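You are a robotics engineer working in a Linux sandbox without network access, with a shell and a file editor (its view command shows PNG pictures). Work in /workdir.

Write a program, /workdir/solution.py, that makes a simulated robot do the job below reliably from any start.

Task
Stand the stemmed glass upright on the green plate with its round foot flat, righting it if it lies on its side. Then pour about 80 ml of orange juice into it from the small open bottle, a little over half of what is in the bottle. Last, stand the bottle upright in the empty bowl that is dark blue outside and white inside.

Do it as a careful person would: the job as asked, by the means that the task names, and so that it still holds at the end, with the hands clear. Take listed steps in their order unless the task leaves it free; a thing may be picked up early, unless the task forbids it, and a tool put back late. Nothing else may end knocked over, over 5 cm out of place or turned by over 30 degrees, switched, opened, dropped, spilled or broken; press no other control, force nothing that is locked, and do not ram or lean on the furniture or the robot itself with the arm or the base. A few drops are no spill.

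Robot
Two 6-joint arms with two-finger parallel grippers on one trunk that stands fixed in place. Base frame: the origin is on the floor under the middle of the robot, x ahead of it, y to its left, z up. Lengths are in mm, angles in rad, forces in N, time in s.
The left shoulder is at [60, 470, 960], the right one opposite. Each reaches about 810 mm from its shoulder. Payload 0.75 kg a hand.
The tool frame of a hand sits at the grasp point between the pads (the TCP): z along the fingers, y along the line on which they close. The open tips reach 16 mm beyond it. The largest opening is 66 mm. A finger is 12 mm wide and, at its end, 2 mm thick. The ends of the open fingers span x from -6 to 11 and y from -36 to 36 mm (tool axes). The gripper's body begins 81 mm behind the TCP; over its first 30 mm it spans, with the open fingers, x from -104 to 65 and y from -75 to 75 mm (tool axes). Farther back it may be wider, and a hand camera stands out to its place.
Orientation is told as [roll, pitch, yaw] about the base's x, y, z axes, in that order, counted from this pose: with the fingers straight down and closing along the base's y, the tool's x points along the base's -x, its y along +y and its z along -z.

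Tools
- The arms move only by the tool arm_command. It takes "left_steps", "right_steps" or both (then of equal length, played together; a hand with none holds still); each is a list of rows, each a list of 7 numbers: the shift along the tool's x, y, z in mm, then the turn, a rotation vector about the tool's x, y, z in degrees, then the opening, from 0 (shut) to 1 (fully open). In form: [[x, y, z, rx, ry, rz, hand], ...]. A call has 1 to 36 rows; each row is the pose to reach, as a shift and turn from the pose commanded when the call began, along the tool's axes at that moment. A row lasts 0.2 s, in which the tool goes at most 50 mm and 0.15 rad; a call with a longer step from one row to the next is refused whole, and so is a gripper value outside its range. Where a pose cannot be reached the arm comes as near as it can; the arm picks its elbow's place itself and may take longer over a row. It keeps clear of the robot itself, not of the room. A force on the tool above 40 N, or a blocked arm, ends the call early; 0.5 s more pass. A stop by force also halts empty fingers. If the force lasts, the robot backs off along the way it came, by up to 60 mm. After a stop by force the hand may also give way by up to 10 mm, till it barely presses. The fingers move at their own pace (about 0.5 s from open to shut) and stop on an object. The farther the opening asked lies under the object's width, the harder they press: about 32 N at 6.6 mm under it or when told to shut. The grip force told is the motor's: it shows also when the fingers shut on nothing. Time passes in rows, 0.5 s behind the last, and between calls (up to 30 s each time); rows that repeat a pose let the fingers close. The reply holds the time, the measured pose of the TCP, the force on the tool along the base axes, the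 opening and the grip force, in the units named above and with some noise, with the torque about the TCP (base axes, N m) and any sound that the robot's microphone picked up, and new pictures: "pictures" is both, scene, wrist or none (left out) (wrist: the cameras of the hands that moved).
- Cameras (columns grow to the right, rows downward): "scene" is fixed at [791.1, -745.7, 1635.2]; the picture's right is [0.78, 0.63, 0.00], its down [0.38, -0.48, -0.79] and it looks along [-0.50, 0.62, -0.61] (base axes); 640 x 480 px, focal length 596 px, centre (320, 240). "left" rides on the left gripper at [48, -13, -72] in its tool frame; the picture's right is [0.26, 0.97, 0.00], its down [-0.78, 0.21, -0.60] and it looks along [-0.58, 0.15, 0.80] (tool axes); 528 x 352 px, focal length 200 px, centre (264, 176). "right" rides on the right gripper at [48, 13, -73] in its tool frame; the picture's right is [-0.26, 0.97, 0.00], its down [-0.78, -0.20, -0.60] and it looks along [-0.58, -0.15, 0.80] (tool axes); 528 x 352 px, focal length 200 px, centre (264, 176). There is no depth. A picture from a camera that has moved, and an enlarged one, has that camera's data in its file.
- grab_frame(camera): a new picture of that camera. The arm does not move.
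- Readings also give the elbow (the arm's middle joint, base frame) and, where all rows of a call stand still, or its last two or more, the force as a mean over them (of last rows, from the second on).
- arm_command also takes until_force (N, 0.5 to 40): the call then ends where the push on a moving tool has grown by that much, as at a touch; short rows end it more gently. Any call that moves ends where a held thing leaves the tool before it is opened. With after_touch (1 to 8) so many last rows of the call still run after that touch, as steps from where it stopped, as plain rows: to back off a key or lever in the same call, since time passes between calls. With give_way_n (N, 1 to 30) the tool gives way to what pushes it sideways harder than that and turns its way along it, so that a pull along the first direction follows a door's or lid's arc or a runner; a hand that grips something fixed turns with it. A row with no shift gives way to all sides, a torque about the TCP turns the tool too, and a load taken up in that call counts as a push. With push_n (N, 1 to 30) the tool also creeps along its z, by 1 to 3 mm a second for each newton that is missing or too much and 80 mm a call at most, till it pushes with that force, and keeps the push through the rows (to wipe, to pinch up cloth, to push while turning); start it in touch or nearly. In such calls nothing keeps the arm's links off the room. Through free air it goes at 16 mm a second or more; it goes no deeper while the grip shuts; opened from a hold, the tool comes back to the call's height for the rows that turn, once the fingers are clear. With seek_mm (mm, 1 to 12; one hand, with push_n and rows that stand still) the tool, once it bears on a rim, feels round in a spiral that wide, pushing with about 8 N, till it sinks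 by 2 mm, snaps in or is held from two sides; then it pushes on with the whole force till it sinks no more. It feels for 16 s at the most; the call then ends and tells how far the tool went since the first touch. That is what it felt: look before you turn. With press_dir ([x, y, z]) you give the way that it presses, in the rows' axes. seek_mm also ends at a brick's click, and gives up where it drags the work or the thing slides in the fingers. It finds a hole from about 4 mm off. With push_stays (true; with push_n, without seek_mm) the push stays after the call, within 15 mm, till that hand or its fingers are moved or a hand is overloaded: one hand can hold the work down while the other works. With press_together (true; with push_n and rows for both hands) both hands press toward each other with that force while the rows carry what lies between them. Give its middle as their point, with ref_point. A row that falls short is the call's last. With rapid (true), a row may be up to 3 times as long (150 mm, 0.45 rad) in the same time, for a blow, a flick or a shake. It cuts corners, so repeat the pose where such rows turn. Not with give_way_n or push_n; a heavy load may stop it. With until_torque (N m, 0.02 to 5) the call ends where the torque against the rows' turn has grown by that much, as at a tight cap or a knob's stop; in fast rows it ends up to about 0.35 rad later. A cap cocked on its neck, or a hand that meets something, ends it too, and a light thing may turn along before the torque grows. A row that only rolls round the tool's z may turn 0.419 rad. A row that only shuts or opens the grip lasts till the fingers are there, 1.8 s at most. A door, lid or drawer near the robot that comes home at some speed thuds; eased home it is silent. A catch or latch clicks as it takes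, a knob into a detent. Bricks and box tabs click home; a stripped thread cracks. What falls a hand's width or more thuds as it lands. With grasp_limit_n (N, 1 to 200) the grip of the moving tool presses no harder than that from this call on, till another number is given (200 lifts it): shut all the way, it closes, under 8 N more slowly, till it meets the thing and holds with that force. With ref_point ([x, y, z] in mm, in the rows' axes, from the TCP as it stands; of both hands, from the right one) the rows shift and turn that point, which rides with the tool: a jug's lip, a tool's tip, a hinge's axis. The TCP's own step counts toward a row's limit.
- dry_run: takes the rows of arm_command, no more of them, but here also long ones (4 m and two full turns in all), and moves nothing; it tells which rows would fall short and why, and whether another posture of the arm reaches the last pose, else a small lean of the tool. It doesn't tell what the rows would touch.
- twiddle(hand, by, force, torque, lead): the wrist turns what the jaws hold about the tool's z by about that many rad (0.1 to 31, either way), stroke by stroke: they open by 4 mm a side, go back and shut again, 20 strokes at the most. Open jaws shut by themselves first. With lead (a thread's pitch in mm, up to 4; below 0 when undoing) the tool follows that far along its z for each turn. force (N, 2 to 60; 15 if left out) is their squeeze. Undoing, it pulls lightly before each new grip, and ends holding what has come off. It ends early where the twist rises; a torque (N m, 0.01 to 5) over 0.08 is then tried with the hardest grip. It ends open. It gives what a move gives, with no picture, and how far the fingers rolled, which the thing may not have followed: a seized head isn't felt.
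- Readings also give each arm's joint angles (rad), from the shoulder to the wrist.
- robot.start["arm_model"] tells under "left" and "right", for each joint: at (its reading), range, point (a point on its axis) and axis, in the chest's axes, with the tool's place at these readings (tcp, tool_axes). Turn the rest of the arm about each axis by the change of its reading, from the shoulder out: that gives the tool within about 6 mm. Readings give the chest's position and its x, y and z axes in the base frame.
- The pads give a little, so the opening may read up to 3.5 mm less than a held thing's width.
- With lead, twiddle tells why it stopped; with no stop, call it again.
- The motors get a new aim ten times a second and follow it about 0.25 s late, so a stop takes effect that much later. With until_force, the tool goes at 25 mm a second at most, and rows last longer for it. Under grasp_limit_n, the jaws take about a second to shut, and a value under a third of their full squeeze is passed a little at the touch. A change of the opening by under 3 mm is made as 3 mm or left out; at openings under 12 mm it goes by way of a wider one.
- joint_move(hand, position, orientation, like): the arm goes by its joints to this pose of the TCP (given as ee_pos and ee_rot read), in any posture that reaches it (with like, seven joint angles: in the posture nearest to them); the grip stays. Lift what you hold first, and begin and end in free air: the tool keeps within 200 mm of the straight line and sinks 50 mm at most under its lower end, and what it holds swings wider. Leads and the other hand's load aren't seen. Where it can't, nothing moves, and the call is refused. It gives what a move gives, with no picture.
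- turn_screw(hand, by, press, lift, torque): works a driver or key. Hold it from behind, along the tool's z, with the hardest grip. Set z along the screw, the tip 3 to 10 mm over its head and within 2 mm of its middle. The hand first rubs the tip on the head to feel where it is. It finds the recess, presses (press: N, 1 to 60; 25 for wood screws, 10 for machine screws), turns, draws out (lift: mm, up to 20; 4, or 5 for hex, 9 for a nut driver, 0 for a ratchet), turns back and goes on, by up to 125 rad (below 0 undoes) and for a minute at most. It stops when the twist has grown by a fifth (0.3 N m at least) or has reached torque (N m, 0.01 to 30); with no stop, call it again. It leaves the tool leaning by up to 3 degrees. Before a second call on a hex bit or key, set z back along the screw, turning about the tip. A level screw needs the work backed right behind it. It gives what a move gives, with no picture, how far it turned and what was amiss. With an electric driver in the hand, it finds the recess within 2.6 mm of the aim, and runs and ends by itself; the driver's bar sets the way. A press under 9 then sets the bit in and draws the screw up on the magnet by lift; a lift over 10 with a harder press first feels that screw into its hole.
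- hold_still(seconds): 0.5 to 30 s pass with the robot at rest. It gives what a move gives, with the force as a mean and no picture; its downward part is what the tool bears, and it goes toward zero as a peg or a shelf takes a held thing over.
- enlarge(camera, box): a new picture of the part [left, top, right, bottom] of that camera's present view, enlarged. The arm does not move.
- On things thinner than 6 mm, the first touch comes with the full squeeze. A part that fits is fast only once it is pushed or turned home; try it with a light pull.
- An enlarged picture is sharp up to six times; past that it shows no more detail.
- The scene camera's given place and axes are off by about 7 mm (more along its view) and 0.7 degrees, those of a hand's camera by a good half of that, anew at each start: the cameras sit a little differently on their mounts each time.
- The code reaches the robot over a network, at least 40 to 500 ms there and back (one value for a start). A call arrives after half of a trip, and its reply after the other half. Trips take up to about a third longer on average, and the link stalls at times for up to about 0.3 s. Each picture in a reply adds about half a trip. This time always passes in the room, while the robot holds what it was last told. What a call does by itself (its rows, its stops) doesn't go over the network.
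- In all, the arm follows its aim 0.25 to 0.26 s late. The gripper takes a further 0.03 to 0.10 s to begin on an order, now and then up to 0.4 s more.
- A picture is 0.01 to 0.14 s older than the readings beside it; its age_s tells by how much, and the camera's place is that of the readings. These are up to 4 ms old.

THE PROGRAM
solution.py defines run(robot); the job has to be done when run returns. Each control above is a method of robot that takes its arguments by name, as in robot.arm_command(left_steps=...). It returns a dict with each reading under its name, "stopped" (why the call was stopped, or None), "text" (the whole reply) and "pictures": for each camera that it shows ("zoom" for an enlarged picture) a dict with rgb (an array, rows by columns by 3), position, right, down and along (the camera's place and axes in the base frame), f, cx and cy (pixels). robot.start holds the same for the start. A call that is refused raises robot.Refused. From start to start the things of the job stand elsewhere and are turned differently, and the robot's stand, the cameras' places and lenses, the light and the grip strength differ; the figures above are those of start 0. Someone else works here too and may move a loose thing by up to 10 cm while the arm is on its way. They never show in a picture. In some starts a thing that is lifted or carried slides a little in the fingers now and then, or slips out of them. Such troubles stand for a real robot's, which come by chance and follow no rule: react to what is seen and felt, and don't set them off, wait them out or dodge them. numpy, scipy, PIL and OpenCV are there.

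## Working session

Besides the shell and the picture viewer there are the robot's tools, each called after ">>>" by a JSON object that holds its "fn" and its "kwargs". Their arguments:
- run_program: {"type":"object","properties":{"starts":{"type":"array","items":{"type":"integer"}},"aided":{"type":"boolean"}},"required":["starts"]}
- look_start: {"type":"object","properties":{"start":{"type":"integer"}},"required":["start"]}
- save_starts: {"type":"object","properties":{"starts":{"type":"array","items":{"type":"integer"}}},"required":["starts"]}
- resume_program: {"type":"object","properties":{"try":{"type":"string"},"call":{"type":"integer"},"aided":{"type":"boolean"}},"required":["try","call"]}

Start 0 reads:
time: 0.0
left_ee_pos: [300.3, 470.1, 1157.9]
left_ee_rot: [0.002, 0.007, 0.002]
left_contact_force: [-0.3, -0.7, -0.1]
left_ft_torque: [0.02, -0.06, 0.01]
left_grip_width: 65.9
left_gripper_force: 0.1
left_joint angles: [0.0, -0.337, 0.0, 1.587, -0.002, 1.901, 0.0]
left_elbow: [16.9, 469.9, 1262.9]
right_ee_pos: [300.4, -470.5, 1158.8]
right_ee_rot: [0.0, 0.004, 0.0]
right_contact_force: [0.7, -1.0, -0.1]
right_ft_torque: [0.01, 0.01, 0.03]
right_grip_width: 65.9
right_gripper_force: 0.1
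right_joint angles: [-0.002, -0.337, 0.0, 1.583, 0.0, 1.901, -0.003]
right_elbow: [16.9, -470.0, 1262.9]
chest position: [-0.1, -0.0, 960.0]
chest axes: [[1.0, 0.0, 0.0], [0.0, 1.0, 0.0], [0.0, 0.0, 1.0]]
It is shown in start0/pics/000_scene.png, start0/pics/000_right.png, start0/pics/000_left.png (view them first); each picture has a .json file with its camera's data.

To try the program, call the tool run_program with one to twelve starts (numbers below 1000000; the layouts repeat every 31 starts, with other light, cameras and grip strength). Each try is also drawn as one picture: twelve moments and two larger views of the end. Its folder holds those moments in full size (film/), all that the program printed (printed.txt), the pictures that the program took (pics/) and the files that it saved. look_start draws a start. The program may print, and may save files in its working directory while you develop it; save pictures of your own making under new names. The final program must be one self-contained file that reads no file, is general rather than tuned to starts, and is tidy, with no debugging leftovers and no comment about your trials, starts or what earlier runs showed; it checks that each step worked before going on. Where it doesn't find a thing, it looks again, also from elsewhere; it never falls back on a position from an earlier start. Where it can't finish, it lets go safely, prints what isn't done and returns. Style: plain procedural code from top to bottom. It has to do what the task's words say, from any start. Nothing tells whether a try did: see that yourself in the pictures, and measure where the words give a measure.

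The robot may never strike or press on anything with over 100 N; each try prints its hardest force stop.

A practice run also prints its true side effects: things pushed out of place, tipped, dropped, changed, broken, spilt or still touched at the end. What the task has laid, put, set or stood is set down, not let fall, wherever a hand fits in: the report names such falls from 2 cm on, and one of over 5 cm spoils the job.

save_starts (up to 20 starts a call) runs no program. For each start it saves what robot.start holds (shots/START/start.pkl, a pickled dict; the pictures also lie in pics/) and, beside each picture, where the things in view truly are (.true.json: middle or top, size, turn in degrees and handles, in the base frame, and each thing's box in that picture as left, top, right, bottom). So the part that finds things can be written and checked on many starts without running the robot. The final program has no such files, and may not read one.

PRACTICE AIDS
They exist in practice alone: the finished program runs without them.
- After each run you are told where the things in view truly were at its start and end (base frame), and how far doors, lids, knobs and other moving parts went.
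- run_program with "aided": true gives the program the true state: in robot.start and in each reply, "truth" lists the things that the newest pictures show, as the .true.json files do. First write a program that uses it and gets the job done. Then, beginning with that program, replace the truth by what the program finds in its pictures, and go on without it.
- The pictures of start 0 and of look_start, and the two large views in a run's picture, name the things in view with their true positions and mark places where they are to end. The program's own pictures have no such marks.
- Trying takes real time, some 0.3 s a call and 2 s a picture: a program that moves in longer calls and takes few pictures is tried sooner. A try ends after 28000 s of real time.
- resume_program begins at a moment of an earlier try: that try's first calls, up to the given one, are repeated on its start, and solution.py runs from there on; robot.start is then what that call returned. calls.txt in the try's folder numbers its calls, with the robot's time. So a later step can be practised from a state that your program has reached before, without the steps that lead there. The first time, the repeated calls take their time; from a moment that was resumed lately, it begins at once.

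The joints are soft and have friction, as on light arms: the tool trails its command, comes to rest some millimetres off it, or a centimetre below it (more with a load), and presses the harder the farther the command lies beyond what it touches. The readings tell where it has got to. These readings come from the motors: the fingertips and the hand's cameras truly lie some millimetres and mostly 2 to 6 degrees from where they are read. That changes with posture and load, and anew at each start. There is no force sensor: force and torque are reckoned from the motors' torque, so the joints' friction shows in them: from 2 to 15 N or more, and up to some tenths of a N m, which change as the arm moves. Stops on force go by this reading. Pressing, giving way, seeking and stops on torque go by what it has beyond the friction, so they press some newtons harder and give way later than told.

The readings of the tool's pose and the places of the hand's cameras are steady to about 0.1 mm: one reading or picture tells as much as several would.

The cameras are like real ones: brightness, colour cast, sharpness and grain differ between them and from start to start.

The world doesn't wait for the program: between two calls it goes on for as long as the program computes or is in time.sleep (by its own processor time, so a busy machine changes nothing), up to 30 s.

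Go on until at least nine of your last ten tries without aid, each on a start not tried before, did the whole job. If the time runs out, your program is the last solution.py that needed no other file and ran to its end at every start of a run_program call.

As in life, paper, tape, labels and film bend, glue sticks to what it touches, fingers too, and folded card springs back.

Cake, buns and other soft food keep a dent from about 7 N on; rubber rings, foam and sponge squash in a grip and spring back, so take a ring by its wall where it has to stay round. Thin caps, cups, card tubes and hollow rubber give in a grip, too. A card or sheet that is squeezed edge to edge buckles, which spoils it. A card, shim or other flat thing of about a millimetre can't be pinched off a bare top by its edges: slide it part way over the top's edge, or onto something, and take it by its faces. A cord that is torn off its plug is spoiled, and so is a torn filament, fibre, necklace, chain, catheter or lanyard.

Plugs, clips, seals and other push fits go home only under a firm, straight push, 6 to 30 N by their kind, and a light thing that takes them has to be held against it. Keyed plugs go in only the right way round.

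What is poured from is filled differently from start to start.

```bash
cd /workdir; ls -laR . | head -50; cat start0/pics/*.json; nproc; python3 -c "import numpy, scipy, cv2, PIL; print(numpy.__version__, scipy.__version__, cv2.__version__, PIL.__version__)"; python3 --version; pip list 2>/dev/null
```

```text
.:
total 16
drwxr-xr-x  4 agent agent 4096 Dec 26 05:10 .
drwxr-xr-x 22 root  root  4096 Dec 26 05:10 ..
drwxr-xr-x  2 agent agent 4096 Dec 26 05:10 pics
drwxr-xr-x  3 agent agent 4096 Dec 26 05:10 start0

./pics:
total 8
drwxr-xr-x 2 agent agent 4096 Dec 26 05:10 .
drwxr-xr-x 4 agent agent 4096 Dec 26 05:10 ..

./start0:
total 12
drwxr-xr-x 3 agent agent 4096 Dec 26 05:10 .
drwxr-xr-x 4 agent agent 4096 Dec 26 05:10 ..
drwxr-xr-x 2 agent agent 4096 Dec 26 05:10 pics

./start0/pics:
total 1032
drwxr-xr-x 2 agent agent   4096 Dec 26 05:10 .
drwxr-xr-x 3 agent agent   4096 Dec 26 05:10 ..
-rw-r--r-- 1 agent agent    194 Jan  1  1970 000_left.json
-rw-r--r-- 1 agent agent 255900 Jan  1  1970 000_left.png
-rw-r--r-- 1 agent agent    199 Jan  1  1970 000_right.json
-rw-r--r-- 1 agent agent 272291 Jan  1  1970 000_right.png
-rw-r--r-- 1 agent agent    194 Jan  1  1970 000_scene.json
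-rw-r--r-- 1 agent agent 499832 Jan  1  1970 000_scene.png
{"position": [252.4, 457.5, 1230.8], "right": [-0.2576, 0.9662, 0.0042], "down": [0.7795, 0.2052, 0.5919], "along": [0.571, 0.1557, -0.806], "f": 200.5, "cx": 264.0, "cy": 176.0, "age_s": 0.031}{"position": [251.8, -458.3, 1231.6], "right": [0.2554, 0.9669, -0.0004], "down": [0.7782, -0.2053, 0.5935], "along": [0.5738, -0.1518, -0.8048], "f": 200.5, "cx": 264.0, "cy": 176.0, "age_s": 0.035}{"position": [791.1, -745.7, 1635.2], "right": [0.7805, 0.6252, 0.0], "down": [0.3816, -0.4765, -0.792], "along": [-0.4952, 0.6182, -0.6105], "f": 595.9, "cx": 320.0, "cy": 240.0, "age_s": 0.09}2
2.3.5 1.16.1 4.12.0 12.3.0
Python 3.13.15
```

View /workdir/start0/pics/000_scene.png

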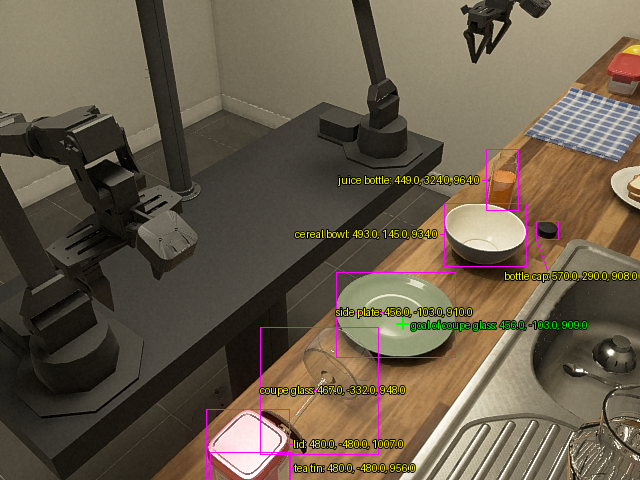

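View /workdir/start0/pics/000_right.png

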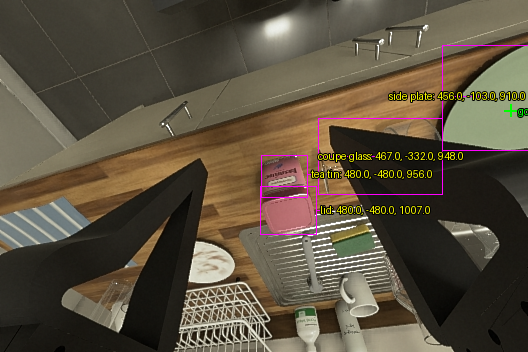

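View /workdir/start0/pics/000_left.png

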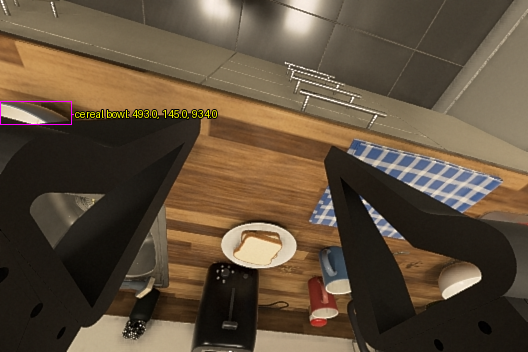

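>>> {"fn": "save_starts", "kwargs": {"starts": [0,1,2,3,4,5,6,7,8,9,10,11,12,13,14,15,16,17,18,19]}}

```text
shots/0: start.pkl, pics/000_scene.true.json, pics/000_right.true.json, pics/000_left.true.json
shots/1: start.pkl, pics/000_scene.true.json, pics/000_right.true.json, pics/000_left.true.json
shots/2: start.pkl, pics/000_scene.true.json, pics/000_right.true.json, pics/000_left.true.json
shots/3: start.pkl, pics/000_scene.true.json, pics/000_right.true.json, pics/000_left.true.json
shots/4: start.pkl, pics/000_scene.true.json, pics/000_right.true.json, pics/000_left.true.json
shots/5: start.pkl, pics/000_scene.true.json, pics/000_right.true.json, pics/000_left.true.json
shots/6: start.pkl, pics/000_scene.true.json, pics/000_right.true.json, pics/000_left.true.json
shots/7: start.pkl, pics/000_scene.true.json, pics/000_right.true.json, pics/000_left.true.json
shots/8: start.pkl, pics/000_scene.true.json, pics/000_right.true.json, pics/000_left.true.json
shots/9: start.pkl, pics/000_scene.true.json, pics/000_right.true.json, pics/000_left.true.json
shots/10: start.pkl, pics/000_scene.true.json, pics/000_right.true.json, pics/000_left.true.json
shots/11: start.pkl, pics/000_scene.true.json, pics/000_right.true.json, pics/000_left.true.json
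shots/12: start.pkl, pics/000_scene.true.json, pics/000_right.true.json, pics/000_left.true.json
shots/13: start.pkl, pics/000_scene.true.json, pics/000_right.true.json, pics/000_left.true.json
shots/14: start.pkl, pics/000_scene.true.json, pics/000_right.true.json, pics/000_left.true.json
start 15: the simulator could not run this start; take another
shots/16: start.pkl, pics/000_scene.true.json, pics/000_right.true.json, pics/000_left.true.json
shots/17: start.pkl, pics/000_scene.true.json, pics/000_right.true.json, pics/000_left.true.json
shots/18: start.pkl, pics/000_scene.true.json, pics/000_right.true.json, pics/000_left.true.json
shots/19: start.pkl, pics/000_scene.true.json, pics/000_right.true.json, pics/000_left.true.json
```

```bash
cd /workdir; ls shots/0 shots/0/pics; cat shots/0/pics/000_scene.true.json; python3 -c "
import pickle
d=pickle.load(open('shots/0/start.pkl','rb'))
for k,v in d.items():
    if k=='pictures':
        for c,p in v.items(): print(c,{a:(b if a!='rgb' else b.shape) for a,b in p.items()})
    else: print(repr(k),v)
"
```

```text
shots/0:
pics
start.pkl

shots/0/pics:
000_left.json
000_left.png
000_left.true.json
000_right.json
000_right.png
000_right.true.json
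000_scene.json
000_scene.png
000_scene.true.json
{"time_s": 0.0, "things": [{"name": "coupe glass", "centre": [467.0, -332.0, 948.0], "size": [106.0, 106.0, 154.0], "yaw": -160.0, "tilt": 84, "foot_top_z": [875.0, 1021.0], "box": [260, 327, 378, 454]}, {"name": "side plate", "centre": [456.0, -103.0, 910.0], "size": [200.0, 197.0, 20.0], "yaw": 75.0, "tilt": 0, "foot_top_z": [900.0, 920.0], "box": [336, 272, 455, 357]}, {"name": "juice bottle", "centre": [449.0, 324.0, 964.0], "size": [49.0, 48.0, 128.0], "yaw": 115.0, "tilt": 0, "foot_top_z": [900.0, 1027.0], "box": [486, 149, 518, 210]}, {"name": "cereal bowl", "centre": [493.0, 145.0, 934.0], "size": [150.0, 148.0, 68.0], "yaw": -136.0, "tilt": 0, "foot_top_z": [900.0, 968.0], "box": [444, 203, 526, 266]}, {"name": "lid", "centre": [480.0, -480.0, 1007.0], "size": [82.0, 82.0, 18.0], "yaw": -90.0, "tilt": 0, "foot_top_z": [998.0, 1016.0], "box": [206, 409, 289, 480]}, {"name": "tea tin", "centre": [480.0, -480.0, 956.0], "size": [74.0, 74.0, 113.0], "yaw": -90.0, "tilt": 0, "foot_top_z": [900.0, 1013.0], "box": [210, 452, 290, 480]}, {"name": "bottle cap", "centre": [570.0, 290.0, 908.0], "size": [40.0, 39.0, 16.0], "yaw": -90.0, "tilt": 0, "foot_top_z": [900.0, 916.0], "box": [536, 221, 558, 239]}]}'stopped' None
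'text' time: 0.0
left_ee_pos: [300.3, 470.1, 1157.9]
left_ee_rot: [0.002, 0.007, 0.002]
left_contact_force: [-0.3, -0.7, -0.1]
left_ft_torque: [0.02, -0.06, 0.01]
left_grip_width: 65.9
left_gripper_force: 0.1
left_joint angles: [0.0, -0.337, 0.0, 1.587, -0.002, 1.901, 0.0]
left_elbow: [16.9, 469.9, 1262.9]
right_ee_pos: [300.4, -470.5, 1158.8]
right_ee_rot: [0.0, 0.004, 0.0]
right_contact_force: [0.7, -1.0, -0.1]
right_ft_torque: [0.01, 0.01, 0.03]
right_grip_width: 65.9
right_gripper_force: 0.1
right_joint angles: [-0.002, -0.337, 0.0, 1.583, 0.0, 1.901, -0.003]
right_elbow: [16.9, -470.0, 1262.9]
chest position: [-0.1, -0.0, 960.0]
chest axes: [[1.0, 0.0, 0.0], [0.0, 1.0, 0.0], [0.0, 0.0, 1.0]]
'time' 0.0
'left_ee_pos' [300.3, 470.1, 1157.9]
'left_ee_rot' [0.002, 0.007, 0.002]
'left_contact_force' [-0.3, -0.7, -0.1]
'left_ft_torque' [0.02, -0.06, 0.01]
'left_grip_width' 65.9
'left_gripper_force' 0.1
'left_joint angles' [0.0, -0.337, 0.0, 1.587, -0.002, 1.901, 0.0]
'left_elbow' [16.9, 469.9, 1262.9]
'right_ee_pos' [300.4, -470.5, 1158.8]
'right_ee_rot' [0.0, 0.004, 0.0]
'right_contact_force' [0.7, -1.0, -0.1]
'right_ft_torque' [0.01, 0.01, 0.03]
'right_grip_width' 65.9
'right_gripper_force' 0.1
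'right_joint angles' [-0.002, -0.337, 0.0, 1.583, 0.0, 1.901, -0.003]
'right_elbow' [16.9, -470.0, 1262.9]
'chest position' [-0.1, -0.0, 960.0]
'chest axes' [[1.0, 0.0, 0.0], [0.0, 1.0, 0.0], [0.0, 0.0, 1.0]]
scene {'position': array([ 791.1, -745.7, 1635.2]), 'right': array([0.7805, 0.6252, 0.    ]), 'down': array([ 0.3816, -0.4765, -0.792 ]), 'along': array([-0.4952,  0.6182, -0.6105]), 'f': 595.9, 'cx': 320.0, 'cy': 240.0, 'age_s': 0.09, 'rgb': (480, 640, 3)}
right {'position': array([ 251.8, -458.3, 1231.6]), 'right': array([ 2.554e-01,  9.669e-01, -4.000e-04]), 'down': array([ 0.7782, -0.2053,  0.5935]), 'along': array([ 0.5738, -0.1518, -0.8048]), 'f': 200.5, 'cx': 264.0, 'cy': 176.0, 'age_s': 0.035, 'rgb': (352, 528, 3)}
left {'position': array([ 252.4,  457.5, 1230.8]), 'right': array([-0.2576,  0.9662,  0.0042]), 'down': array([0.7795, 0.2052, 0.5919]), 'along': array([ 0.571 ,  0.1557, -0.806 ]), 'f': 200.5, 'cx': 264.0, 'cy': 176.0, 'age_s': 0.031, 'rgb': (352, 528, 3)}
'arm_model' {'left': {'at': [0.00052, -0.33632, 0.0, 1.58598, -0.00122, 1.89997, 0.0007], 'range': [[-3.05433, 3.05433], [-1.81514, 1.22173], [0.0, 0.0], [0.03491, 3.10669], [-3.05433, 3.05433], [-1.8326, 2.19911], [-3.05433, 3.05433]], 'point': [[60.0, 470.0, -48.0], [60.0, 470.0, 0.0], [60.0, 470.0, 0.0], [17.2, 470.0, 302.8], [207.0, 469.9, 366.0], [301.9, 469.9, 397.5], [301.0, 470.0, 292.8]], 'axis': [[0.0, 0.0, -1.0], [0.0005, 1.0, 0.0], [0.0, 0.0, 0.0], [0.0005, 1.0, 0.0], [-0.9489, 0.0005, -0.3157], [0.0001, 1.0, 0.0011], [0.0081, -0.0011, 1.0]], 'slides': [False, False, False, False, False, False, False], 'tcp': [300.3, 470.1, 197.8], 'tool_axes': [[-1.0, -0.0014, 0.0073], [-0.0014, 1.0, 0.0011], [-0.0073, 0.0011, -1.0]]}, 'right': {'at': [-0.00122, -0.33667, 0.0, 1.58284, -0.00087, 1.90014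, -0.00262], 'range': [[-3.05433, 3.05433], [-1.81514, 1.22173], [0.0, 0.0], [0.03491, 3.10669], [-3.05433, 3.05433], [-1.8326, 2.19911], [-3.05433, 3.05433]], 'point': [[60.0, -470.0, -48.1], [60.0, -470.0, 0.0], [60.0, -470.0, 0.0], [17.1, -469.9, 302.8], [206.7, -470.2, 366.6], [301.5, -470.3, 398.5], [300.9, -470.4, 293.7]], 'axis': [[0.0, 0.0, 1.0], [0.0012, 1.0, 0.0], [0.0, 0.0, 0.0], [0.0012, 1.0, 0.0], [0.9478, -0.0011, 0.3189], [0.0015, 1.0, -0.0008], [-0.0048, -0.0008, -1.0]], 'slides': [False, False, False, False, False, False, False], 'tcp': [300.6, -470.4, 198.7], 'tool_axes': [[-1.0, -0.0004, 0.0041], [-0.0004, 1.0, -0.0008], [-0.0041, -0.0008, -1.0]]}}
```

>>> {"fn": "save_starts", "kwargs": {"starts": [20,21,22,23,24,25,26,27,28,29,30,31,32,33,34,35,36,37,38,46]}}

```text
shots/20: start.pkl, pics/000_scene.true.json, pics/000_right.true.json, pics/000_left.true.json
shots/21: start.pkl, pics/000_scene.true.json, pics/000_right.true.json, pics/000_left.true.json
shots/22: start.pkl, pics/000_scene.true.json, pics/000_right.true.json, pics/000_left.true.json
shots/23: start.pkl, pics/000_scene.true.json, pics/000_right.true.json, pics/000_left.true.json
shots/24: start.pkl, pics/000_scene.true.json, pics/000_right.true.json, pics/000_left.true.json
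shots/25: start.pkl, pics/000_scene.true.json, pics/000_right.true.json, pics/000_left.true.json
shots/26: start.pkl, pics/000_scene.true.json, pics/000_right.true.json, pics/000_left.true.json
shots/27: start.pkl, pics/000_scene.true.json, pics/000_right.true.json, pics/000_left.true.json
shots/28: start.pkl, pics/000_scene.true.json, pics/000_right.true.json, pics/000_left.true.json
shots/29: start.pkl, pics/000_scene.true.json, pics/000_right.true.json, pics/000_left.true.json
shots/30: start.pkl, pics/000_scene.true.json, pics/000_right.true.json, pics/000_left.true.json
shots/31: start.pkl, pics/000_scene.true.json, pics/000_right.true.json, pics/000_left.true.json
shots/32: start.pkl, pics/000_scene.true.json, pics/000_right.true.json, pics/000_left.true.json
shots/33: start.pkl, pics/000_scene.true.json, pics/000_right.true.json, pics/000_left.true.json
shots/34: start.pkl, pics/000_scene.true.json, pics/000_right.true.json, pics/000_left.true.json
shots/35: start.pkl, pics/000_scene.true.json, pics/000_right.true.json, pics/000_left.true.json
shots/36: start.pkl, pics/000_scene.true.json, pics/000_right.true.json, pics/000_left.true.json
shots/37: start.pkl, pics/000_scene.true.json, pics/000_right.true.json, pics/000_left.true.json
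shots/38: start.pkl, pics/000_scene.true.json, pics/000_right.true.json, pics/000_left.true.json
start 46: the simulator could not run this start; take another
```

```bash
cd /workdir; mkdir -p dev; cat > dev/list.py <<'E'
import json,glob,os,pickle
for s in sorted(int(x) for x in os.listdir('shots')):
    f=f'shots/{s}/start.pkl'
    if not os.path.exists(f): continue
    d=pickle.load(open(f,'rb'))
    th={}
    for c in ['scene','left','right']:
        for t in json.load(open(f'shots/{s}/pics/000_{c}.true.json'))['things']:
            th.setdefault(t['name'],(t,c))
    p=d['pictures']['scene']
    print('==',s,'cam',p['position'],p['along'],p['f'],'L',d['left_ee_pos'],'chest',d['chest position'])
    for n,(t,c) in th.items():
        print('    ',n,t['centre'],t['size'],t['yaw'],t['tilt'],t['foot_top_z'],'' if c=='scene' else c, {k:v for k,v in t.items() if k not in ('name','centre','size','yaw','tilt','foot_top_z','box')} or '')
E
python3 dev/list.py
```

```text
== 0 cam [ 791.1 -745.7 1635.2] [-0.4952  0.6182 -0.6105] 595.9 L [300.3, 470.1, 1157.9] chest [-0.1, -0.0, 960.0]
     coupe glass [467.0, -332.0, 948.0] [106.0, 106.0, 154.0] -160.0 84 [875.0, 1021.0]  
     side plate [456.0, -103.0, 910.0] [200.0, 197.0, 20.0] 75.0 0 [900.0, 920.0]  
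     juice bottle [449.0, 324.0, 964.0] [49.0, 48.0, 128.0] 115.0 0 [900.0, 1027.0]  
     cereal bowl [493.0, 145.0, 934.0] [150.0, 148.0, 68.0] -136.0 0 [900.0, 968.0]  
     lid [480.0, -480.0, 1007.0] [82.0, 82.0, 18.0] -90.0 0 [998.0, 1016.0]  
     tea tin [480.0, -480.0, 956.0] [74.0, 74.0, 113.0] -90.0 0 [900.0, 1013.0]  
     bottle cap [570.0, 290.0, 908.0] [40.0, 39.0, 16.0] -90.0 0 [900.0, 916.0]  
== 1 cam [ 715.8 -648.8 1805.6] [-0.4005  0.5056 -0.7642] 526.7 L [300.5, 470.5, 1158.1] chest [0.1, 0.1, 959.9]
     coupe glass [474.0, -345.0, 957.0] [106.0, 106.0, 154.0] -126.0 77 [879.0, 1035.0]  
     side plate [448.0, -182.0, 910.0] [200.0, 197.0, 20.0] -172.0 0 [900.0, 920.0]  
     juice bottle [452.0, 269.0, 964.0] [49.0, 48.0, 128.0] 9.0 0 [900.0, 1027.0]  
     cereal bowl [456.0, 80.0, 934.0] [150.0, 148.0, 68.0] 72.0 0 [900.0, 968.0]  
     lid [480.0, -480.0, 1007.0] [82.0, 82.0, 18.0] -90.0 0 [998.0, 1016.0]  
     tea tin [480.0, -480.0, 956.0] [74.0, 74.0, 113.0] -90.0 0 [900.0, 1013.0]  
     bottle cap [570.0, 290.0, 908.0] [40.0, 39.0, 16.0] -90.0 0 [900.0, 916.0]  
== 2 cam [ 789.9 -592.  1909.4] [-0.4148  0.4053 -0.8147] 517.3 L [300.1, 470.1, 1158.1] chest [0.0, -0.1, 959.8]
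     coupe glass [517.0, -382.0, 948.0] [106.0, 106.0, 154.0] -160.0 84 [875.0, 1021.0]  
     side plate [548.0, -180.0, 910.0] [200.0, 197.0, 20.0] 72.0 0 [900.0, 920.0]  
     juice bottle [460.0, 274.0, 964.0] [49.0, 48.0, 128.0] -48.0 0 [900.0, 1027.0]  
     cereal bowl [565.0, 60.0, 934.0] [150.0, 148.0, 68.0] -90.0 0 [900.0, 968.0]  
     lid [530.0, -530.0, 1007.0] [82.0, 82.0, 18.0] -90.0 0 [998.0, 1016.0]  
     tea tin [530.0, -530.0, 956.0] [74.0, 74.0, 113.0] -90.0 0 [900.0, 1013.0]  
== 3 cam [ 873.8 -494.6 1950.5] [-0.4462  0.3086 -0.84  ] 521.1 L [300.7, 470.5, 1157.9] chest [0.1, 0.2, 959.9]
     coupe glass [522.0, -370.0, 952.0] [106.0, 106.0, 154.0] -138.0 81 [880.0, 1023.0]  
     side plate [551.0, -269.0, 910.0] [200.0, 197.0, 20.0] -167.0 0 [900.0, 920.0]  
     juice bottle [531.0, 203.0, 964.0] [49.0, 48.0, 128.0] 96.0 0 [900.0, 1027.0]  
     cereal bowl [556.0, -11.0, 934.0] [150.0, 148.0, 68.0] 72.0 0 [900.0, 968.0]  
     lid [530.0, -530.0, 1007.0] [82.0, 82.0, 18.0] -90.0 0 [998.0, 1016.0]  
     tea tin [530.0, -530.0, 956.0] [74.0, 74.0, 113.0] -90.0 0 [900.0, 1013.0]  
== 4 cam [ 951.5 -585.9 1689.6] [-0.5985  0.4382 -0.6707] 522.0 L [299.9, 470.2, 1158.1] chest [-0.1, 0.0, 960.0]
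     coupe glass [486.0, -342.0, 957.0] [106.0, 106.0, 154.0] -58.0 76 [880.0, 1035.0]  
     side plate [501.0, -182.0, 910.0] [200.0, 197.0, 20.0] 48.0 0 [900.0, 920.0]  
     juice bottle [379.0, 214.0, 964.0] [49.0, 48.0, 128.0] -155.0 0 [900.0, 1027.0]  
     cereal bowl [515.0, 110.0, 934.0] [150.0, 148.0, 68.0] -90.0 0 [900.0, 968.0]  
     lid [480.0, -480.0, 1007.0] [82.0, 82.0, 18.0] -90.0 0 [998.0, 1016.0]  
     tea tin [480.0, -480.0, 956.0] [74.0, 74.0, 113.0] -90.0 0 [900.0, 1013.0]  
     bottle cap [570.0, 290.0, 908.0] [40.0, 39.0, 16.0] -90.0 0 [900.0, 916.0]  
== 5 cam [ 152.4  547.2 1985.4] [ 0.2023 -0.6372 -0.7437] 456.0 L [300.8, 470.2, 1157.9] chest [-0.2, -0.0, 960.1]
     coupe glass [481.0, -444.0, 948.0] [106.0, 106.0, 154.0] -44.0 84 [883.0, 1013.0]  
     side plate [514.0, -257.0, 910.0] [200.0, 197.0, 20.0] 53.0 0 [900.0, 920.0]  
     juice bottle [374.0, 174.0, 964.0] [49.0, 48.0, 128.0] -93.0 0 [900.0, 1027.0]  
     cereal bowl [515.0, 10.0, 934.0] [150.0, 148.0, 68.0] -90.0 0 [900.0, 968.0]  
     lid [480.0, -580.0, 1007.0] [82.0, 82.0, 18.0] -90.0 0 [998.0, 1016.0]  
     tea tin [480.0, -580.0, 956.0] [74.0, 74.0, 113.0] -90.0 0 [900.0, 1013.0]  Traceback (most recent call last):
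  File "/workdir/dev/list.py", line 13, in <module>
    print('    ',n,t['centre'],t['size'],t['yaw'],t['tilt'],t['foot_top_z'],'' if c=='scene' else c, {k:v for k,v in t.items() if k not in ('name','centre','size','yaw','tilt','foot_top_z','box')} or '')
                               ~^^^^^^^^
KeyError: 'size'
```

```bash
cd /workdir; cat > dev/mont.py <<'E'
import sys,os
from PIL import Image,ImageDraw
def mont(files,out,cols=3,labels=None,scale=1):
    ims=[Image.open(f).convert('RGB') if isinstance(f,str) else Image.fromarray(f) for f in files]
    if scale!=1: ims=[i.resize((int(i.width*scale),int(i.height*scale)),Image.LANCZOS) for i in ims]
    w=max(i.width for i in ims);h=max(i.height for i in ims)
    rows=(len(ims)+cols-1)//cols
    M=Image.new('RGB',(w*cols,h*rows))
    for k,i in enumerate(ims):
        if labels: ImageDraw.Draw(i).text((4,4),str(labels[k]),fill=(255,255,0))
        M.paste(i,((k%cols)*w,(k//cols)*h))
    M.save(out)
if __name__=='__main__':
    mont(sys.argv[3:],sys.argv[1],int(sys.argv[2]),[os.path.basename(f) for f in sys.argv[3:]])
E
python3 -c "
import sys; sys.path.insert(0,'dev')
from mont import mont
S=[s for s in range(31) if s!=15]
for k in range(5):
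    ss=S[k*6:k*6+6]
    mont([f'shots/{s}/pics/000_scene.png' for s in ss],f'dev/m{k}.png',3,ss)
"
```

```text
(no output)
```

```bash
cd /workdir; cat > dev/list.py <<'E'
import json,glob,os,pickle
for s in sorted(int(x) for x in os.listdir('shots')):
    f=f'shots/{s}/start.pkl'
    if not os.path.exists(f): continue
    d=pickle.load(open(f,'rb'))
    th={}
    for c in ['scene','left','right']:
        for t in json.load(open(f'shots/{s}/pics/000_{c}.true.json'))['things']:
            th.setdefault(t['name'],(t,c))
    p=d['pictures']['scene']
    print('==',s,'cam',p['position'].round(),p['f'])
    o=[]
    for n,(t,c) in th.items():
        I=lambda v:[int(a) for a in v]
        if 'size' not in t: o.append(str(t)); continue
        o.append(f"{n}{I(t['centre'])}"+(f" y{t['yaw']} t{t['tilt']} {I(t['size'])}" if 'glass' in n else '')+('' if c=='scene' else '*'+c))
    print('   ','; '.join(o))
E
python3 dev/list.py
```

```text
== 0 cam [ 791. -746. 1635.] 595.9
    coupe glass[467, -332, 948] y-160.0 t84 [106, 106, 154]; side plate[456, -103, 910]; juice bottle[449, 324, 964]; cereal bowl[493, 145, 934]; lid[480, -480, 1007]; tea tin[480, -480, 956]; bottle cap[570, 290, 908]
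== 1 cam [ 716. -649. 1806.] 526.7
    coupe glass[474, -345, 957] y-126.0 t77 [106, 106, 154]; side plate[448, -182, 910]; juice bottle[452, 269, 964]; cereal bowl[456, 80, 934]; lid[480, -480, 1007]; tea tin[480, -480, 956]; bottle cap[570, 290, 908]
== 2 cam [ 790. -592. 1909.] 517.3
    coupe glass[517, -382, 948] y-160.0 t84 [106, 106, 154]; side plate[548, -180, 910]; juice bottle[460, 274, 964]; cereal bowl[565, 60, 934]; lid[530, -530, 1007]; tea tin[530, -530, 956]
== 3 cam [ 874. -495. 1950.] 521.1
    coupe glass[522, -370, 952] y-138.0 t81 [106, 106, 154]; side plate[551, -269, 910]; juice bottle[531, 203, 964]; cereal bowl[556, -11, 934]; lid[530, -530, 1007]; tea tin[530, -530, 956]
== 4 cam [ 952. -586. 1690.] 522.0
    coupe glass[486, -342, 957] y-58.0 t76 [106, 106, 154]; side plate[501, -182, 910]; juice bottle[379, 214, 964]; cereal bowl[515, 110, 934]; lid[480, -480, 1007]; tea tin[480, -480, 956]; bottle cap[570, 290, 908]
== 5 cam [ 152.  547. 1985.] 456.0
    coupe glass[481, -444, 948] y-44.0 t84 [106, 106, 154]; side plate[514, -257, 910]; juice bottle[374, 174, 964]; cereal bowl[515, 10, 934]; lid[480, -580, 1007]; tea tin[480, -580, 956]; {'name': 'tea towel', 'centre': [483.0, 720.0, 903.0], 'corners': [[600.0, 558.0, 901.0], [601.0, 886.0, 901.0], [373.0, 884.0, 902.0], [369.0, 553.0, 901.0]], 'top_z': 916.0, 'own_corners': [[369.0, 553.0, 901.0], [374.0, 555.0, 903.0], [373.0, 562.0, 904.0], [373.0, 566.0, 906.0]], 'lies_open': 0.27}
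== 6 cam [ 980.  118. 1931.] 485.6
    coupe glass[480, -309, 952] y-90.0 t81 [106, 106, 154]; side plate[471, -198, 910]; juice bottle[437, 321, 964]; cereal bowl[517, 74, 934]; lid[480, -480, 1007]; tea tin[480, -480, 956]; bottle cap[570, 290, 908]
== 7 cam [ 411. -651. 1888.] 490.9
    coupe glass[467, -332, 948] y-160.0 t84 [106, 106, 154]; side plate[458, -121, 910]; juice bottle[419, 245, 964]; cereal bowl[515, 110, 934]; lid[480, -480, 1007]; tea tin[480, -480, 956]; bottle cap[570, 290, 908]
== 8 cam [ 899. -443. 1861.] 595.3
    coupe glass[467, -332, 948] y-160.0 t84 [106, 106, 154]; side plate[459, -132, 910]; juice bottle[430, 276, 964]; cereal bowl[515, 110, 934]; lid[480, -480, 1007]; tea tin[480, -480, 956]; bottle cap[570, 290, 908]
== 9 cam [ 960. -241. 1925.] 488.9
    coupe glass[417, -382, 948] y-160.0 t84 [106, 106, 154]; side plate[427, -177, 910]; juice bottle[347, 209, 964]; cereal bowl[485, 81, 934]; lid[430, -530, 1007]; tea tin[430, -530, 956]; bottle cap[520, 240, 908]; {'name': 'tea towel', 'centre': [433.0, 770.0, 903.0], 'corners': [[550.0, 608.0, 901.0], [551.0, 936.0, 901.0], [323.0, 934.0, 902.0], [319.0, 603.0, 901.0]], 'top_z': 916.0, 'own_corners': [[319.0, 603.0, 901.0], [324.0, 605.0, 903.0], [323.0, 612.0, 904.0], [323.0, 616.0, 906.0]], 'lies_open': 0.27, 'box': [597, 220, 640, 290]}; {'name': 'slice of bread', 'centre': [666.0, 507.0, 926.0], 'corners': [[723.0, 545.0, 926.0], [621.0, 559.0, 930.0], [608.0, 471.0, 929.0], [702.0, 449.0, 928.0]], 'top_z': 932.0, 'box': [612, 328, 640, 381]}; bread plate[665, 510, 910]; {'name': 'sponge', 'centre': [675.0, -439.0, 914.0], 'corners': [[714.0, -477.0, 901.0], [695.0, -389.0, 926.0], [636.0, -401.0, 901.0], [655.0, -489.0, 926.0]], 'top_z': 929.0, 'box': [168, 422, 225, 475]}
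== 10 cam [ 350. -590. 1974.] 508.1
    coupe glass[534, -397, 957] y-60.0 t76 [106, 106, 154]; side plate[555, -237, 910]; juice bottle[497, 263, 964]; cereal bowl[528, 86, 934]; lid[530, -530, 1007]; tea tin[530, -530, 956]
== 11 cam [ 731. -512. 2009.] 533.6
    coupe glass[456, -419, 951] y-160.0 t81 [106, 106, 154]; side plate[461, -308, 910]; juice bottle[377, 153, 964]; cereal bowl[515, 10, 934]; lid[480, -580, 1007]; tea tin[480, -580, 956]; {'name': 'tea towel', 'centre': [483.0, 720.0, 903.0], 'corners': [[600.0, 558.0, 901.0], [601.0, 886.0, 901.0], [373.0, 884.0, 902.0], [369.0, 553.0, 901.0]], 'top_z': 916.0, 'own_corners': [[369.0, 553.0, 901.0], [374.0, 555.0, 903.0], [373.0, 562.0, 904.0], [373.0, 566.0, 906.0]], 'lies_open': 0.27, 'box': [557, 73, 640, 187]}
== 12 cam [-136. -374. 1897.] 539.4
    coupe glass[534, -363, 952] y-60.0 t81 [106, 106, 154]; side plate[505, -264, 910]; juice bottle[511, 200, 964]; cereal bowl[565, 60, 934]; lid[530, -530, 1007]; tea tin[530, -530, 956]
== 13 cam [ 954.  385. 1874.] 647.8
    coupe glass[429, -367, 952] y-114.0 t81 [106, 106, 154]; side plate[442, -256, 910]; juice bottle[366, 193, 964]; cereal bowl[410, -39, 934]; lid[430, -530, 1007]; tea tin[430, -530, 956]; {'name': 'tea towel', 'centre': [433.0, 770.0, 903.0], 'corners': [[550.0, 608.0, 901.0], [551.0, 936.0, 901.0], [323.0, 934.0, 902.0], [319.0, 603.0, 901.0]], 'top_z': 916.0, 'own_corners': [[319.0, 603.0, 901.0], [324.0, 605.0, 903.0], [323.0, 612.0, 904.0], [323.0, 616.0, 906.0]], 'lies_open': 0.27}; {'name': 'slice of bread', 'centre': [666.0, 507.0, 926.0], 'corners': [[723.0, 545.0, 926.0], [621.0, 559.0, 930.0], [608.0, 471.0, 929.0], [702.0, 449.0, 928.0]], 'top_z': 932.0}; bread plate[665, 510, 910]
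== 14 cam [ 478.  612. 1905.] 413.7
    coupe glass[501, -350, 958] y-23.0 t76 [106, 106, 154]; side plate[510, -191, 910]; juice bottle[506, 319, 964]; cereal bowl[442, 140, 934]; lid[480, -480, 1007]; tea tin[480, -480, 956]; bottle cap[570, 290, 908]
== 16 cam [ 610. -753. 1782.] 519.4
    coupe glass[417, -382, 948] y-160.0 t84 [106, 106, 154]; side plate[436, -190, 910]; juice bottle[349, 245, 964]; cereal bowl[465, 60, 934]; lid[430, -530, 1007]; tea tin[430, -530, 956]; bottle cap[520, 240, 908]; {'name': 'tea towel', 'centre': [433.0, 770.0, 903.0], 'corners': [[550.0, 608.0, 901.0], [551.0, 936.0, 901.0], [323.0, 934.0, 902.0], [319.0, 603.0, 901.0]], 'top_z': 916.0, 'own_corners': [[319.0, 603.0, 901.0], [324.0, 605.0, 903.0], [323.0, 612.0, 904.0], [323.0, 616.0, 906.0]], 'lies_open': 0.27, 'box': [471, 66, 577, 141]}; {'name': 'slice of bread', 'centre': [666.0, 507.0, 926.0], 'corners': [[723.0, 545.0, 926.0], [621.0, 559.0, 930.0], [608.0, 471.0, 929.0], [702.0, 449.0, 928.0]], 'top_z': 932.0, 'box': [561, 149, 616, 187]}; bread plate[665, 510, 910]; {'name': 'sponge', 'centre': [675.0, -426.0, 914.0], 'corners': [[714.0, -464.0, 901.0], [695.0, -376.0, 926.0], [636.0, -388.0, 901.0], [655.0, -476.0, 926.0]], 'top_z': 929.0, 'box': [445, 470, 483, 480]}
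== 17 cam [ 736. -628. 1855.] 518.4
    coupe glass[417, -382, 948] y-160.0 t84 [106, 106, 154]; side plate[458, -194, 910]; juice bottle[349, 239, 964]; cereal bowl[485, 73, 934]; lid[430, -530, 1007]; tea tin[430, -530, 956]; bottle cap[520, 240, 908]; {'name': 'tea towel', 'centre': [433.0, 770.0, 903.0], 'corners': [[550.0, 608.0, 901.0], [551.0, 936.0, 901.0], [323.0, 934.0, 902.0], [319.0, 603.0, 901.0]], 'top_z': 916.0, 'own_corners': [[319.0, 603.0, 901.0], [324.0, 605.0, 903.0], [323.0, 612.0, 904.0], [323.0, 616.0, 906.0]], 'lies_open': 0.27, 'box': [525, 83, 640, 173]}; {'name': 'slice of bread', 'centre': [666.0, 507.0, 926.0], 'corners': [[723.0, 545.0, 926.0], [621.0, 559.0, 930.0], [608.0, 471.0, 929.0], [702.0, 449.0, 928.0]], 'top_z': 932.0, 'box': [603, 188, 640, 232]}; bread plate[665, 510, 910]
== 18 cam [ 484.  622. 1904.] 443.6
    coupe glass[471, -340, 957] y-132.0 t77 [106, 106, 154]; side plate[466, -172, 910]; juice bottle[467, 286, 964]; cereal bowl[534, 147, 934]; lid[480, -480, 1007]; tea tin[480, -480, 956]; bottle cap[570, 290, 908]
== 19 cam [ 738. -650. 1799.] 522.4
    coupe glass[488, -338, 956] y-49.0 t77 [106, 106, 154]; side plate[479, -165, 910]; juice bottle[453, 320, 964]; cereal bowl[471, 135, 934]; lid[480, -480, 1007]; tea tin[480, -480, 956]; bottle cap[570, 290, 908]
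== 20 cam [  82.  677. 1864.] 409.2
    coupe glass[421, -356, 951] y-143.0 t81 [106, 106, 154]; side plate[453, -261, 910]; juice bottle[348, 168, 964]; cereal bowl[508, 119, 934]; lid[430, -530, 1007]; tea tin[430, -530, 956]; bottle cap[520, 240, 908]; {'name': 'tea towel', 'centre': [433.0, 770.0, 903.0], 'corners': [[550.0, 608.0, 901.0], [551.0, 936.0, 901.0], [323.0, 934.0, 902.0], [319.0, 603.0, 901.0]], 'top_z': 916.0, 'own_corners': [[319.0, 603.0, 901.0], [324.0, 605.0, 903.0], [323.0, 612.0, 904.0], [323.0, 616.0, 906.0]], 'lies_open': 0.27}; {'name': 'slice of bread', 'centre': [666.0, 507.0, 926.0], 'corners': [[723.0, 545.0, 926.0], [621.0, 559.0, 930.0], [608.0, 471.0, 929.0], [702.0, 449.0, 928.0]], 'top_z': 932.0, 'box': [63, 404, 131, 468]}; bread plate[665, 510, 910]
== 21 cam [ 813. -704. 1815.] 535.5
    coupe glass[481, -440, 957] y-108.0 t77 [106, 106, 154]; side plate[437, -279, 910]; juice bottle[410, 170, 964]; cereal bowl[515, 10, 934]; lid[480, -580, 1007]; tea tin[480, -580, 956]; {'name': 'tea towel', 'centre': [483.0, 720.0, 903.0], 'corners': [[600.0, 558.0, 901.0], [601.0, 886.0, 901.0], [373.0, 884.0, 902.0], [369.0, 553.0, 901.0]], 'top_z': 916.0, 'own_corners': [[369.0, 553.0, 901.0], [374.0, 555.0, 903.0], [373.0, 562.0, 904.0], [373.0, 566.0, 906.0]], 'lies_open': 0.27, 'box': [527, 80, 640, 168]}
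== 22 cam [ 962. -425. 1830.] 546.5
    coupe glass[417, -382, 948] y-160.0 t84 [106, 106, 154]; side plate[448, -170, 910]; juice bottle[347, 163, 964]; cereal bowl[467, 106, 934]; lid[430, -530, 1007]; tea tin[430, -530, 956]; bottle cap[520, 240, 908]; {'name': 'tea towel', 'centre': [433.0, 770.0, 903.0], 'corners': [[550.0, 608.0, 901.0], [551.0, 936.0, 901.0], [323.0, 934.0, 902.0], [319.0, 603.0, 901.0]], 'top_z': 916.0, 'own_corners': [[319.0, 603.0, 901.0], [324.0, 605.0, 903.0], [323.0, 612.0, 904.0], [323.0, 616.0, 906.0]], 'lies_open': 0.27, 'box': [594, 177, 640, 233]}; {'name': 'slice of bread', 'centre': [666.0, 507.0, 926.0], 'corners': [[723.0, 545.0, 926.0], [621.0, 559.0, 930.0], [608.0, 471.0, 929.0], [702.0, 449.0, 928.0]], 'top_z': 932.0}; bread plate[665, 510, 910]
== 23 cam [ 577.  532. 1989.] 503.7
    coupe glass[430, -394, 957] y-72.0 t76 [106, 106, 154]; side plate[474, -238, 910]; juice bottle[471, 180, 964]; cereal bowl[365, 42, 934]; lid[430, -530, 1007]; tea tin[430, -530, 956]; bottle cap[520, 240, 908]; {'name': 'tea towel', 'centre': [433.0, 770.0, 903.0], 'corners': [[550.0, 608.0, 901.0], [551.0, 936.0, 901.0], [323.0, 934.0, 902.0], [319.0, 603.0, 901.0]], 'top_z': 916.0, 'own_corners': [[319.0, 603.0, 901.0], [324.0, 605.0, 903.0], [323.0, 612.0, 904.0], [323.0, 616.0, 906.0]], 'lies_open': 0.27}; {'name': 'slice of bread', 'centre': [666.0, 507.0, 926.0], 'corners': [[723.0, 545.0, 926.0], [621.0, 559.0, 930.0], [608.0, 471.0, 929.0], [702.0, 449.0, 928.0]], 'top_z': 932.0}; bread plate[665, 510, 910]; {'name': 'sponge', 'centre': [675.0, -522.0, 914.0], 'corners': [[714.0, -560.0, 901.0], [695.0, -472.0, 926.0], [636.0, -484.0, 901.0], [655.0, -572.0, 926.0]], 'top_z': 929.0, 'box': [125, 216, 160, 252]}
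== 24 cam [ 575.  626. 1944.] 511.1
    coupe glass[524, -362, 952] y-116.0 t81 [106, 106, 154]; side plate[522, -250, 910]; juice bottle[478, 195, 964]; cereal bowl[478, -11, 934]; lid[530, -530, 1007]; tea tin[530, -530, 956]
== 25 cam [ 583. -871. 1652.] 572.7
    coupe glass[517, -382, 948] y-160.0 t84 [106, 106, 154]; side plate[491, -184, 910]; juice bottle[556, 222, 964]; cereal bowl[565, 60, 934]; lid[530, -530, 1007]; tea tin[530, -530, 956]
== 26 cam [ 186. -532. 1944.] 619.0
    coupe glass[473, -342, 956] y-133.0 t77 [106, 106, 154]; side plate[467, -166, 910]; juice bottle[476, 267, 964]; cereal bowl[496, 122, 934]; lid[480, -480, 1007]; tea tin[480, -480, 956]; bottle cap[570, 290, 908]
== 27 cam [ 857. -549. 1842.] 612.3
    coupe glass[417, -382, 948] y-160.0 t84 [106, 106, 154]; side plate[410, -180, 910]; juice bottle[411, 209, 964]; cereal bowl[425, 48, 934]; lid[430, -530, 1007]; tea tin[430, -530, 956]; bottle cap[520, 240, 908]; {'name': 'tea towel', 'centre': [433.0, 770.0, 903.0], 'corners': [[550.0, 608.0, 901.0], [551.0, 936.0, 901.0], [323.0, 934.0, 902.0], [319.0, 603.0, 901.0]], 'top_z': 916.0, 'own_corners': [[319.0, 603.0, 901.0], [324.0, 605.0, 903.0], [323.0, 612.0, 904.0], [323.0, 616.0, 906.0]], 'lies_open': 0.27, 'box': [579, 109, 640, 183]}; {'name': 'slice of bread', 'centre': [666.0, 507.0, 926.0], 'corners': [[723.0, 545.0, 926.0], [621.0, 559.0, 930.0], [608.0, 471.0, 929.0], [702.0, 449.0, 928.0]], 'top_z': 932.0}; bread plate[665, 510, 910]
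== 28 cam [ 580.  582. 1920.] 431.8
    coupe glass[467, -332, 948] y-160.0 t84 [106, 106, 154]; side plate[484, -102, 910]; juice bottle[380, 278, 964]; cereal bowl[537, 133, 934]; lid[480, -480, 1007]; tea tin[480, -480, 956]; bottle cap[570, 290, 908]
== 29 cam [ 589. -650. 1861.] 510.6
    coupe glass[477, -335, 948] y-132.0 t84 [106, 106, 154]; side plate[480, -149, 910]; juice bottle[463, 266, 964]; cereal bowl[538, 96, 934]; lid[480, -480, 1007]; tea tin[480, -480, 956]; bottle cap[570, 290, 908]
== 30 cam [  16. -504. 1922.] 537.8
    coupe glass[467, -332, 948] y-160.0 t84 [106, 106, 154]; side plate[496, -109, 910]; juice bottle[395, 305, 964]; cereal bowl[467, 130, 934]; lid[480, -480, 1007]; tea tin[480, -480, 956]; bottle cap[570, 290, 908]
== 31 cam [ 961. -804. 2046.] 659.4
    coupe glass[467, -332, 948] y-160.0 t84 [106, 106, 154]; side plate[456, -103, 910]; juice bottle[449, 324, 964]; cereal bowl[493, 145, 934]; lid[480, -480, 1007]; tea tin[480, -480, 956]; bottle cap[570, 290, 908]
== 32 cam [ 484.  639. 1888.] 458.8
    coupe glass[474, -345, 957] y-126.0 t77 [106, 106, 154]; side plate[448, -182, 910]; juice bottle[452, 269, 964]; cereal bowl[456, 80, 934]; lid[480, -480, 1007]; tea tin[480, -480, 956]; bottle cap[570, 290, 908]
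== 33 cam [ 801.  523. 1952.] 528.6
    coupe glass[517, -382, 948] y-160.0 t84 [106, 106, 154]; side plate[548, -180, 910]; juice bottle[460, 274, 964]; cereal bowl[565, 60, 934]; lid[530, -530, 1007]; tea tin[530, -530, 956]
== 34 cam [ 130. -547. 1937.] 601.2
    coupe glass[522, -370, 952] y-138.0 t81 [106, 106, 154]; side plate[551, -269, 910]; juice bottle[531, 203, 964]; cereal bowl[556, -11, 934]; lid[530, -530, 1007]; tea tin[530, -530, 956]
== 35 cam [ 739. -695. 1742.] 518.3
    coupe glass[486, -342, 957] y-58.0 t76 [106, 106, 154]; side plate[501, -182, 910]; juice bottle[379, 214, 964]; cereal bowl[515, 110, 934]; lid[480, -480, 1007]; tea tin[480, -480, 956]; bottle cap[570, 290, 908]
== 36 cam [ 344.  724. 1864.] 514.5
    coupe glass[481, -444, 948] y-44.0 t84 [106, 106, 154]; side plate[514, -257, 910]; juice bottle[374, 174, 964]; cereal bowl[515, 10, 934]; lid[480, -580, 1007]; tea tin[480, -580, 956]; {'name': 'tea towel', 'centre': [483.0, 720.0, 903.0], 'corners': [[600.0, 558.0, 901.0], [601.0, 886.0, 901.0], [373.0, 884.0, 902.0], [369.0, 553.0, 901.0]], 'top_z': 916.0, 'own_corners': [[369.0, 553.0, 901.0], [374.0, 555.0, 903.0], [373.0, 562.0, 904.0], [373.0, 566.0, 906.0]], 'lies_open': 0.27}
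== 37 cam [ 642. -764. 1704.] 546.0
    coupe glass[480, -309, 952] y-90.0 t81 [106, 106, 154]; side plate[471, -198, 910]; juice bottle[437, 321, 964]; cereal bowl[517, 74, 934]; lid[480, -480, 1007]; tea tin[480, -480, 956]; bottle cap[570, 290, 908]
== 38 cam [ 974. -287. 1881.] 539.9
    coupe glass[467, -332, 948] y-160.0 t84 [106, 106, 154]; side plate[458, -121, 910]; juice bottle[419, 245, 964]; cereal bowl[515, 110, 934]; lid[480, -480, 1007]; tea tin[480, -480, 956]; bottle cap[570, 290, 908]
```

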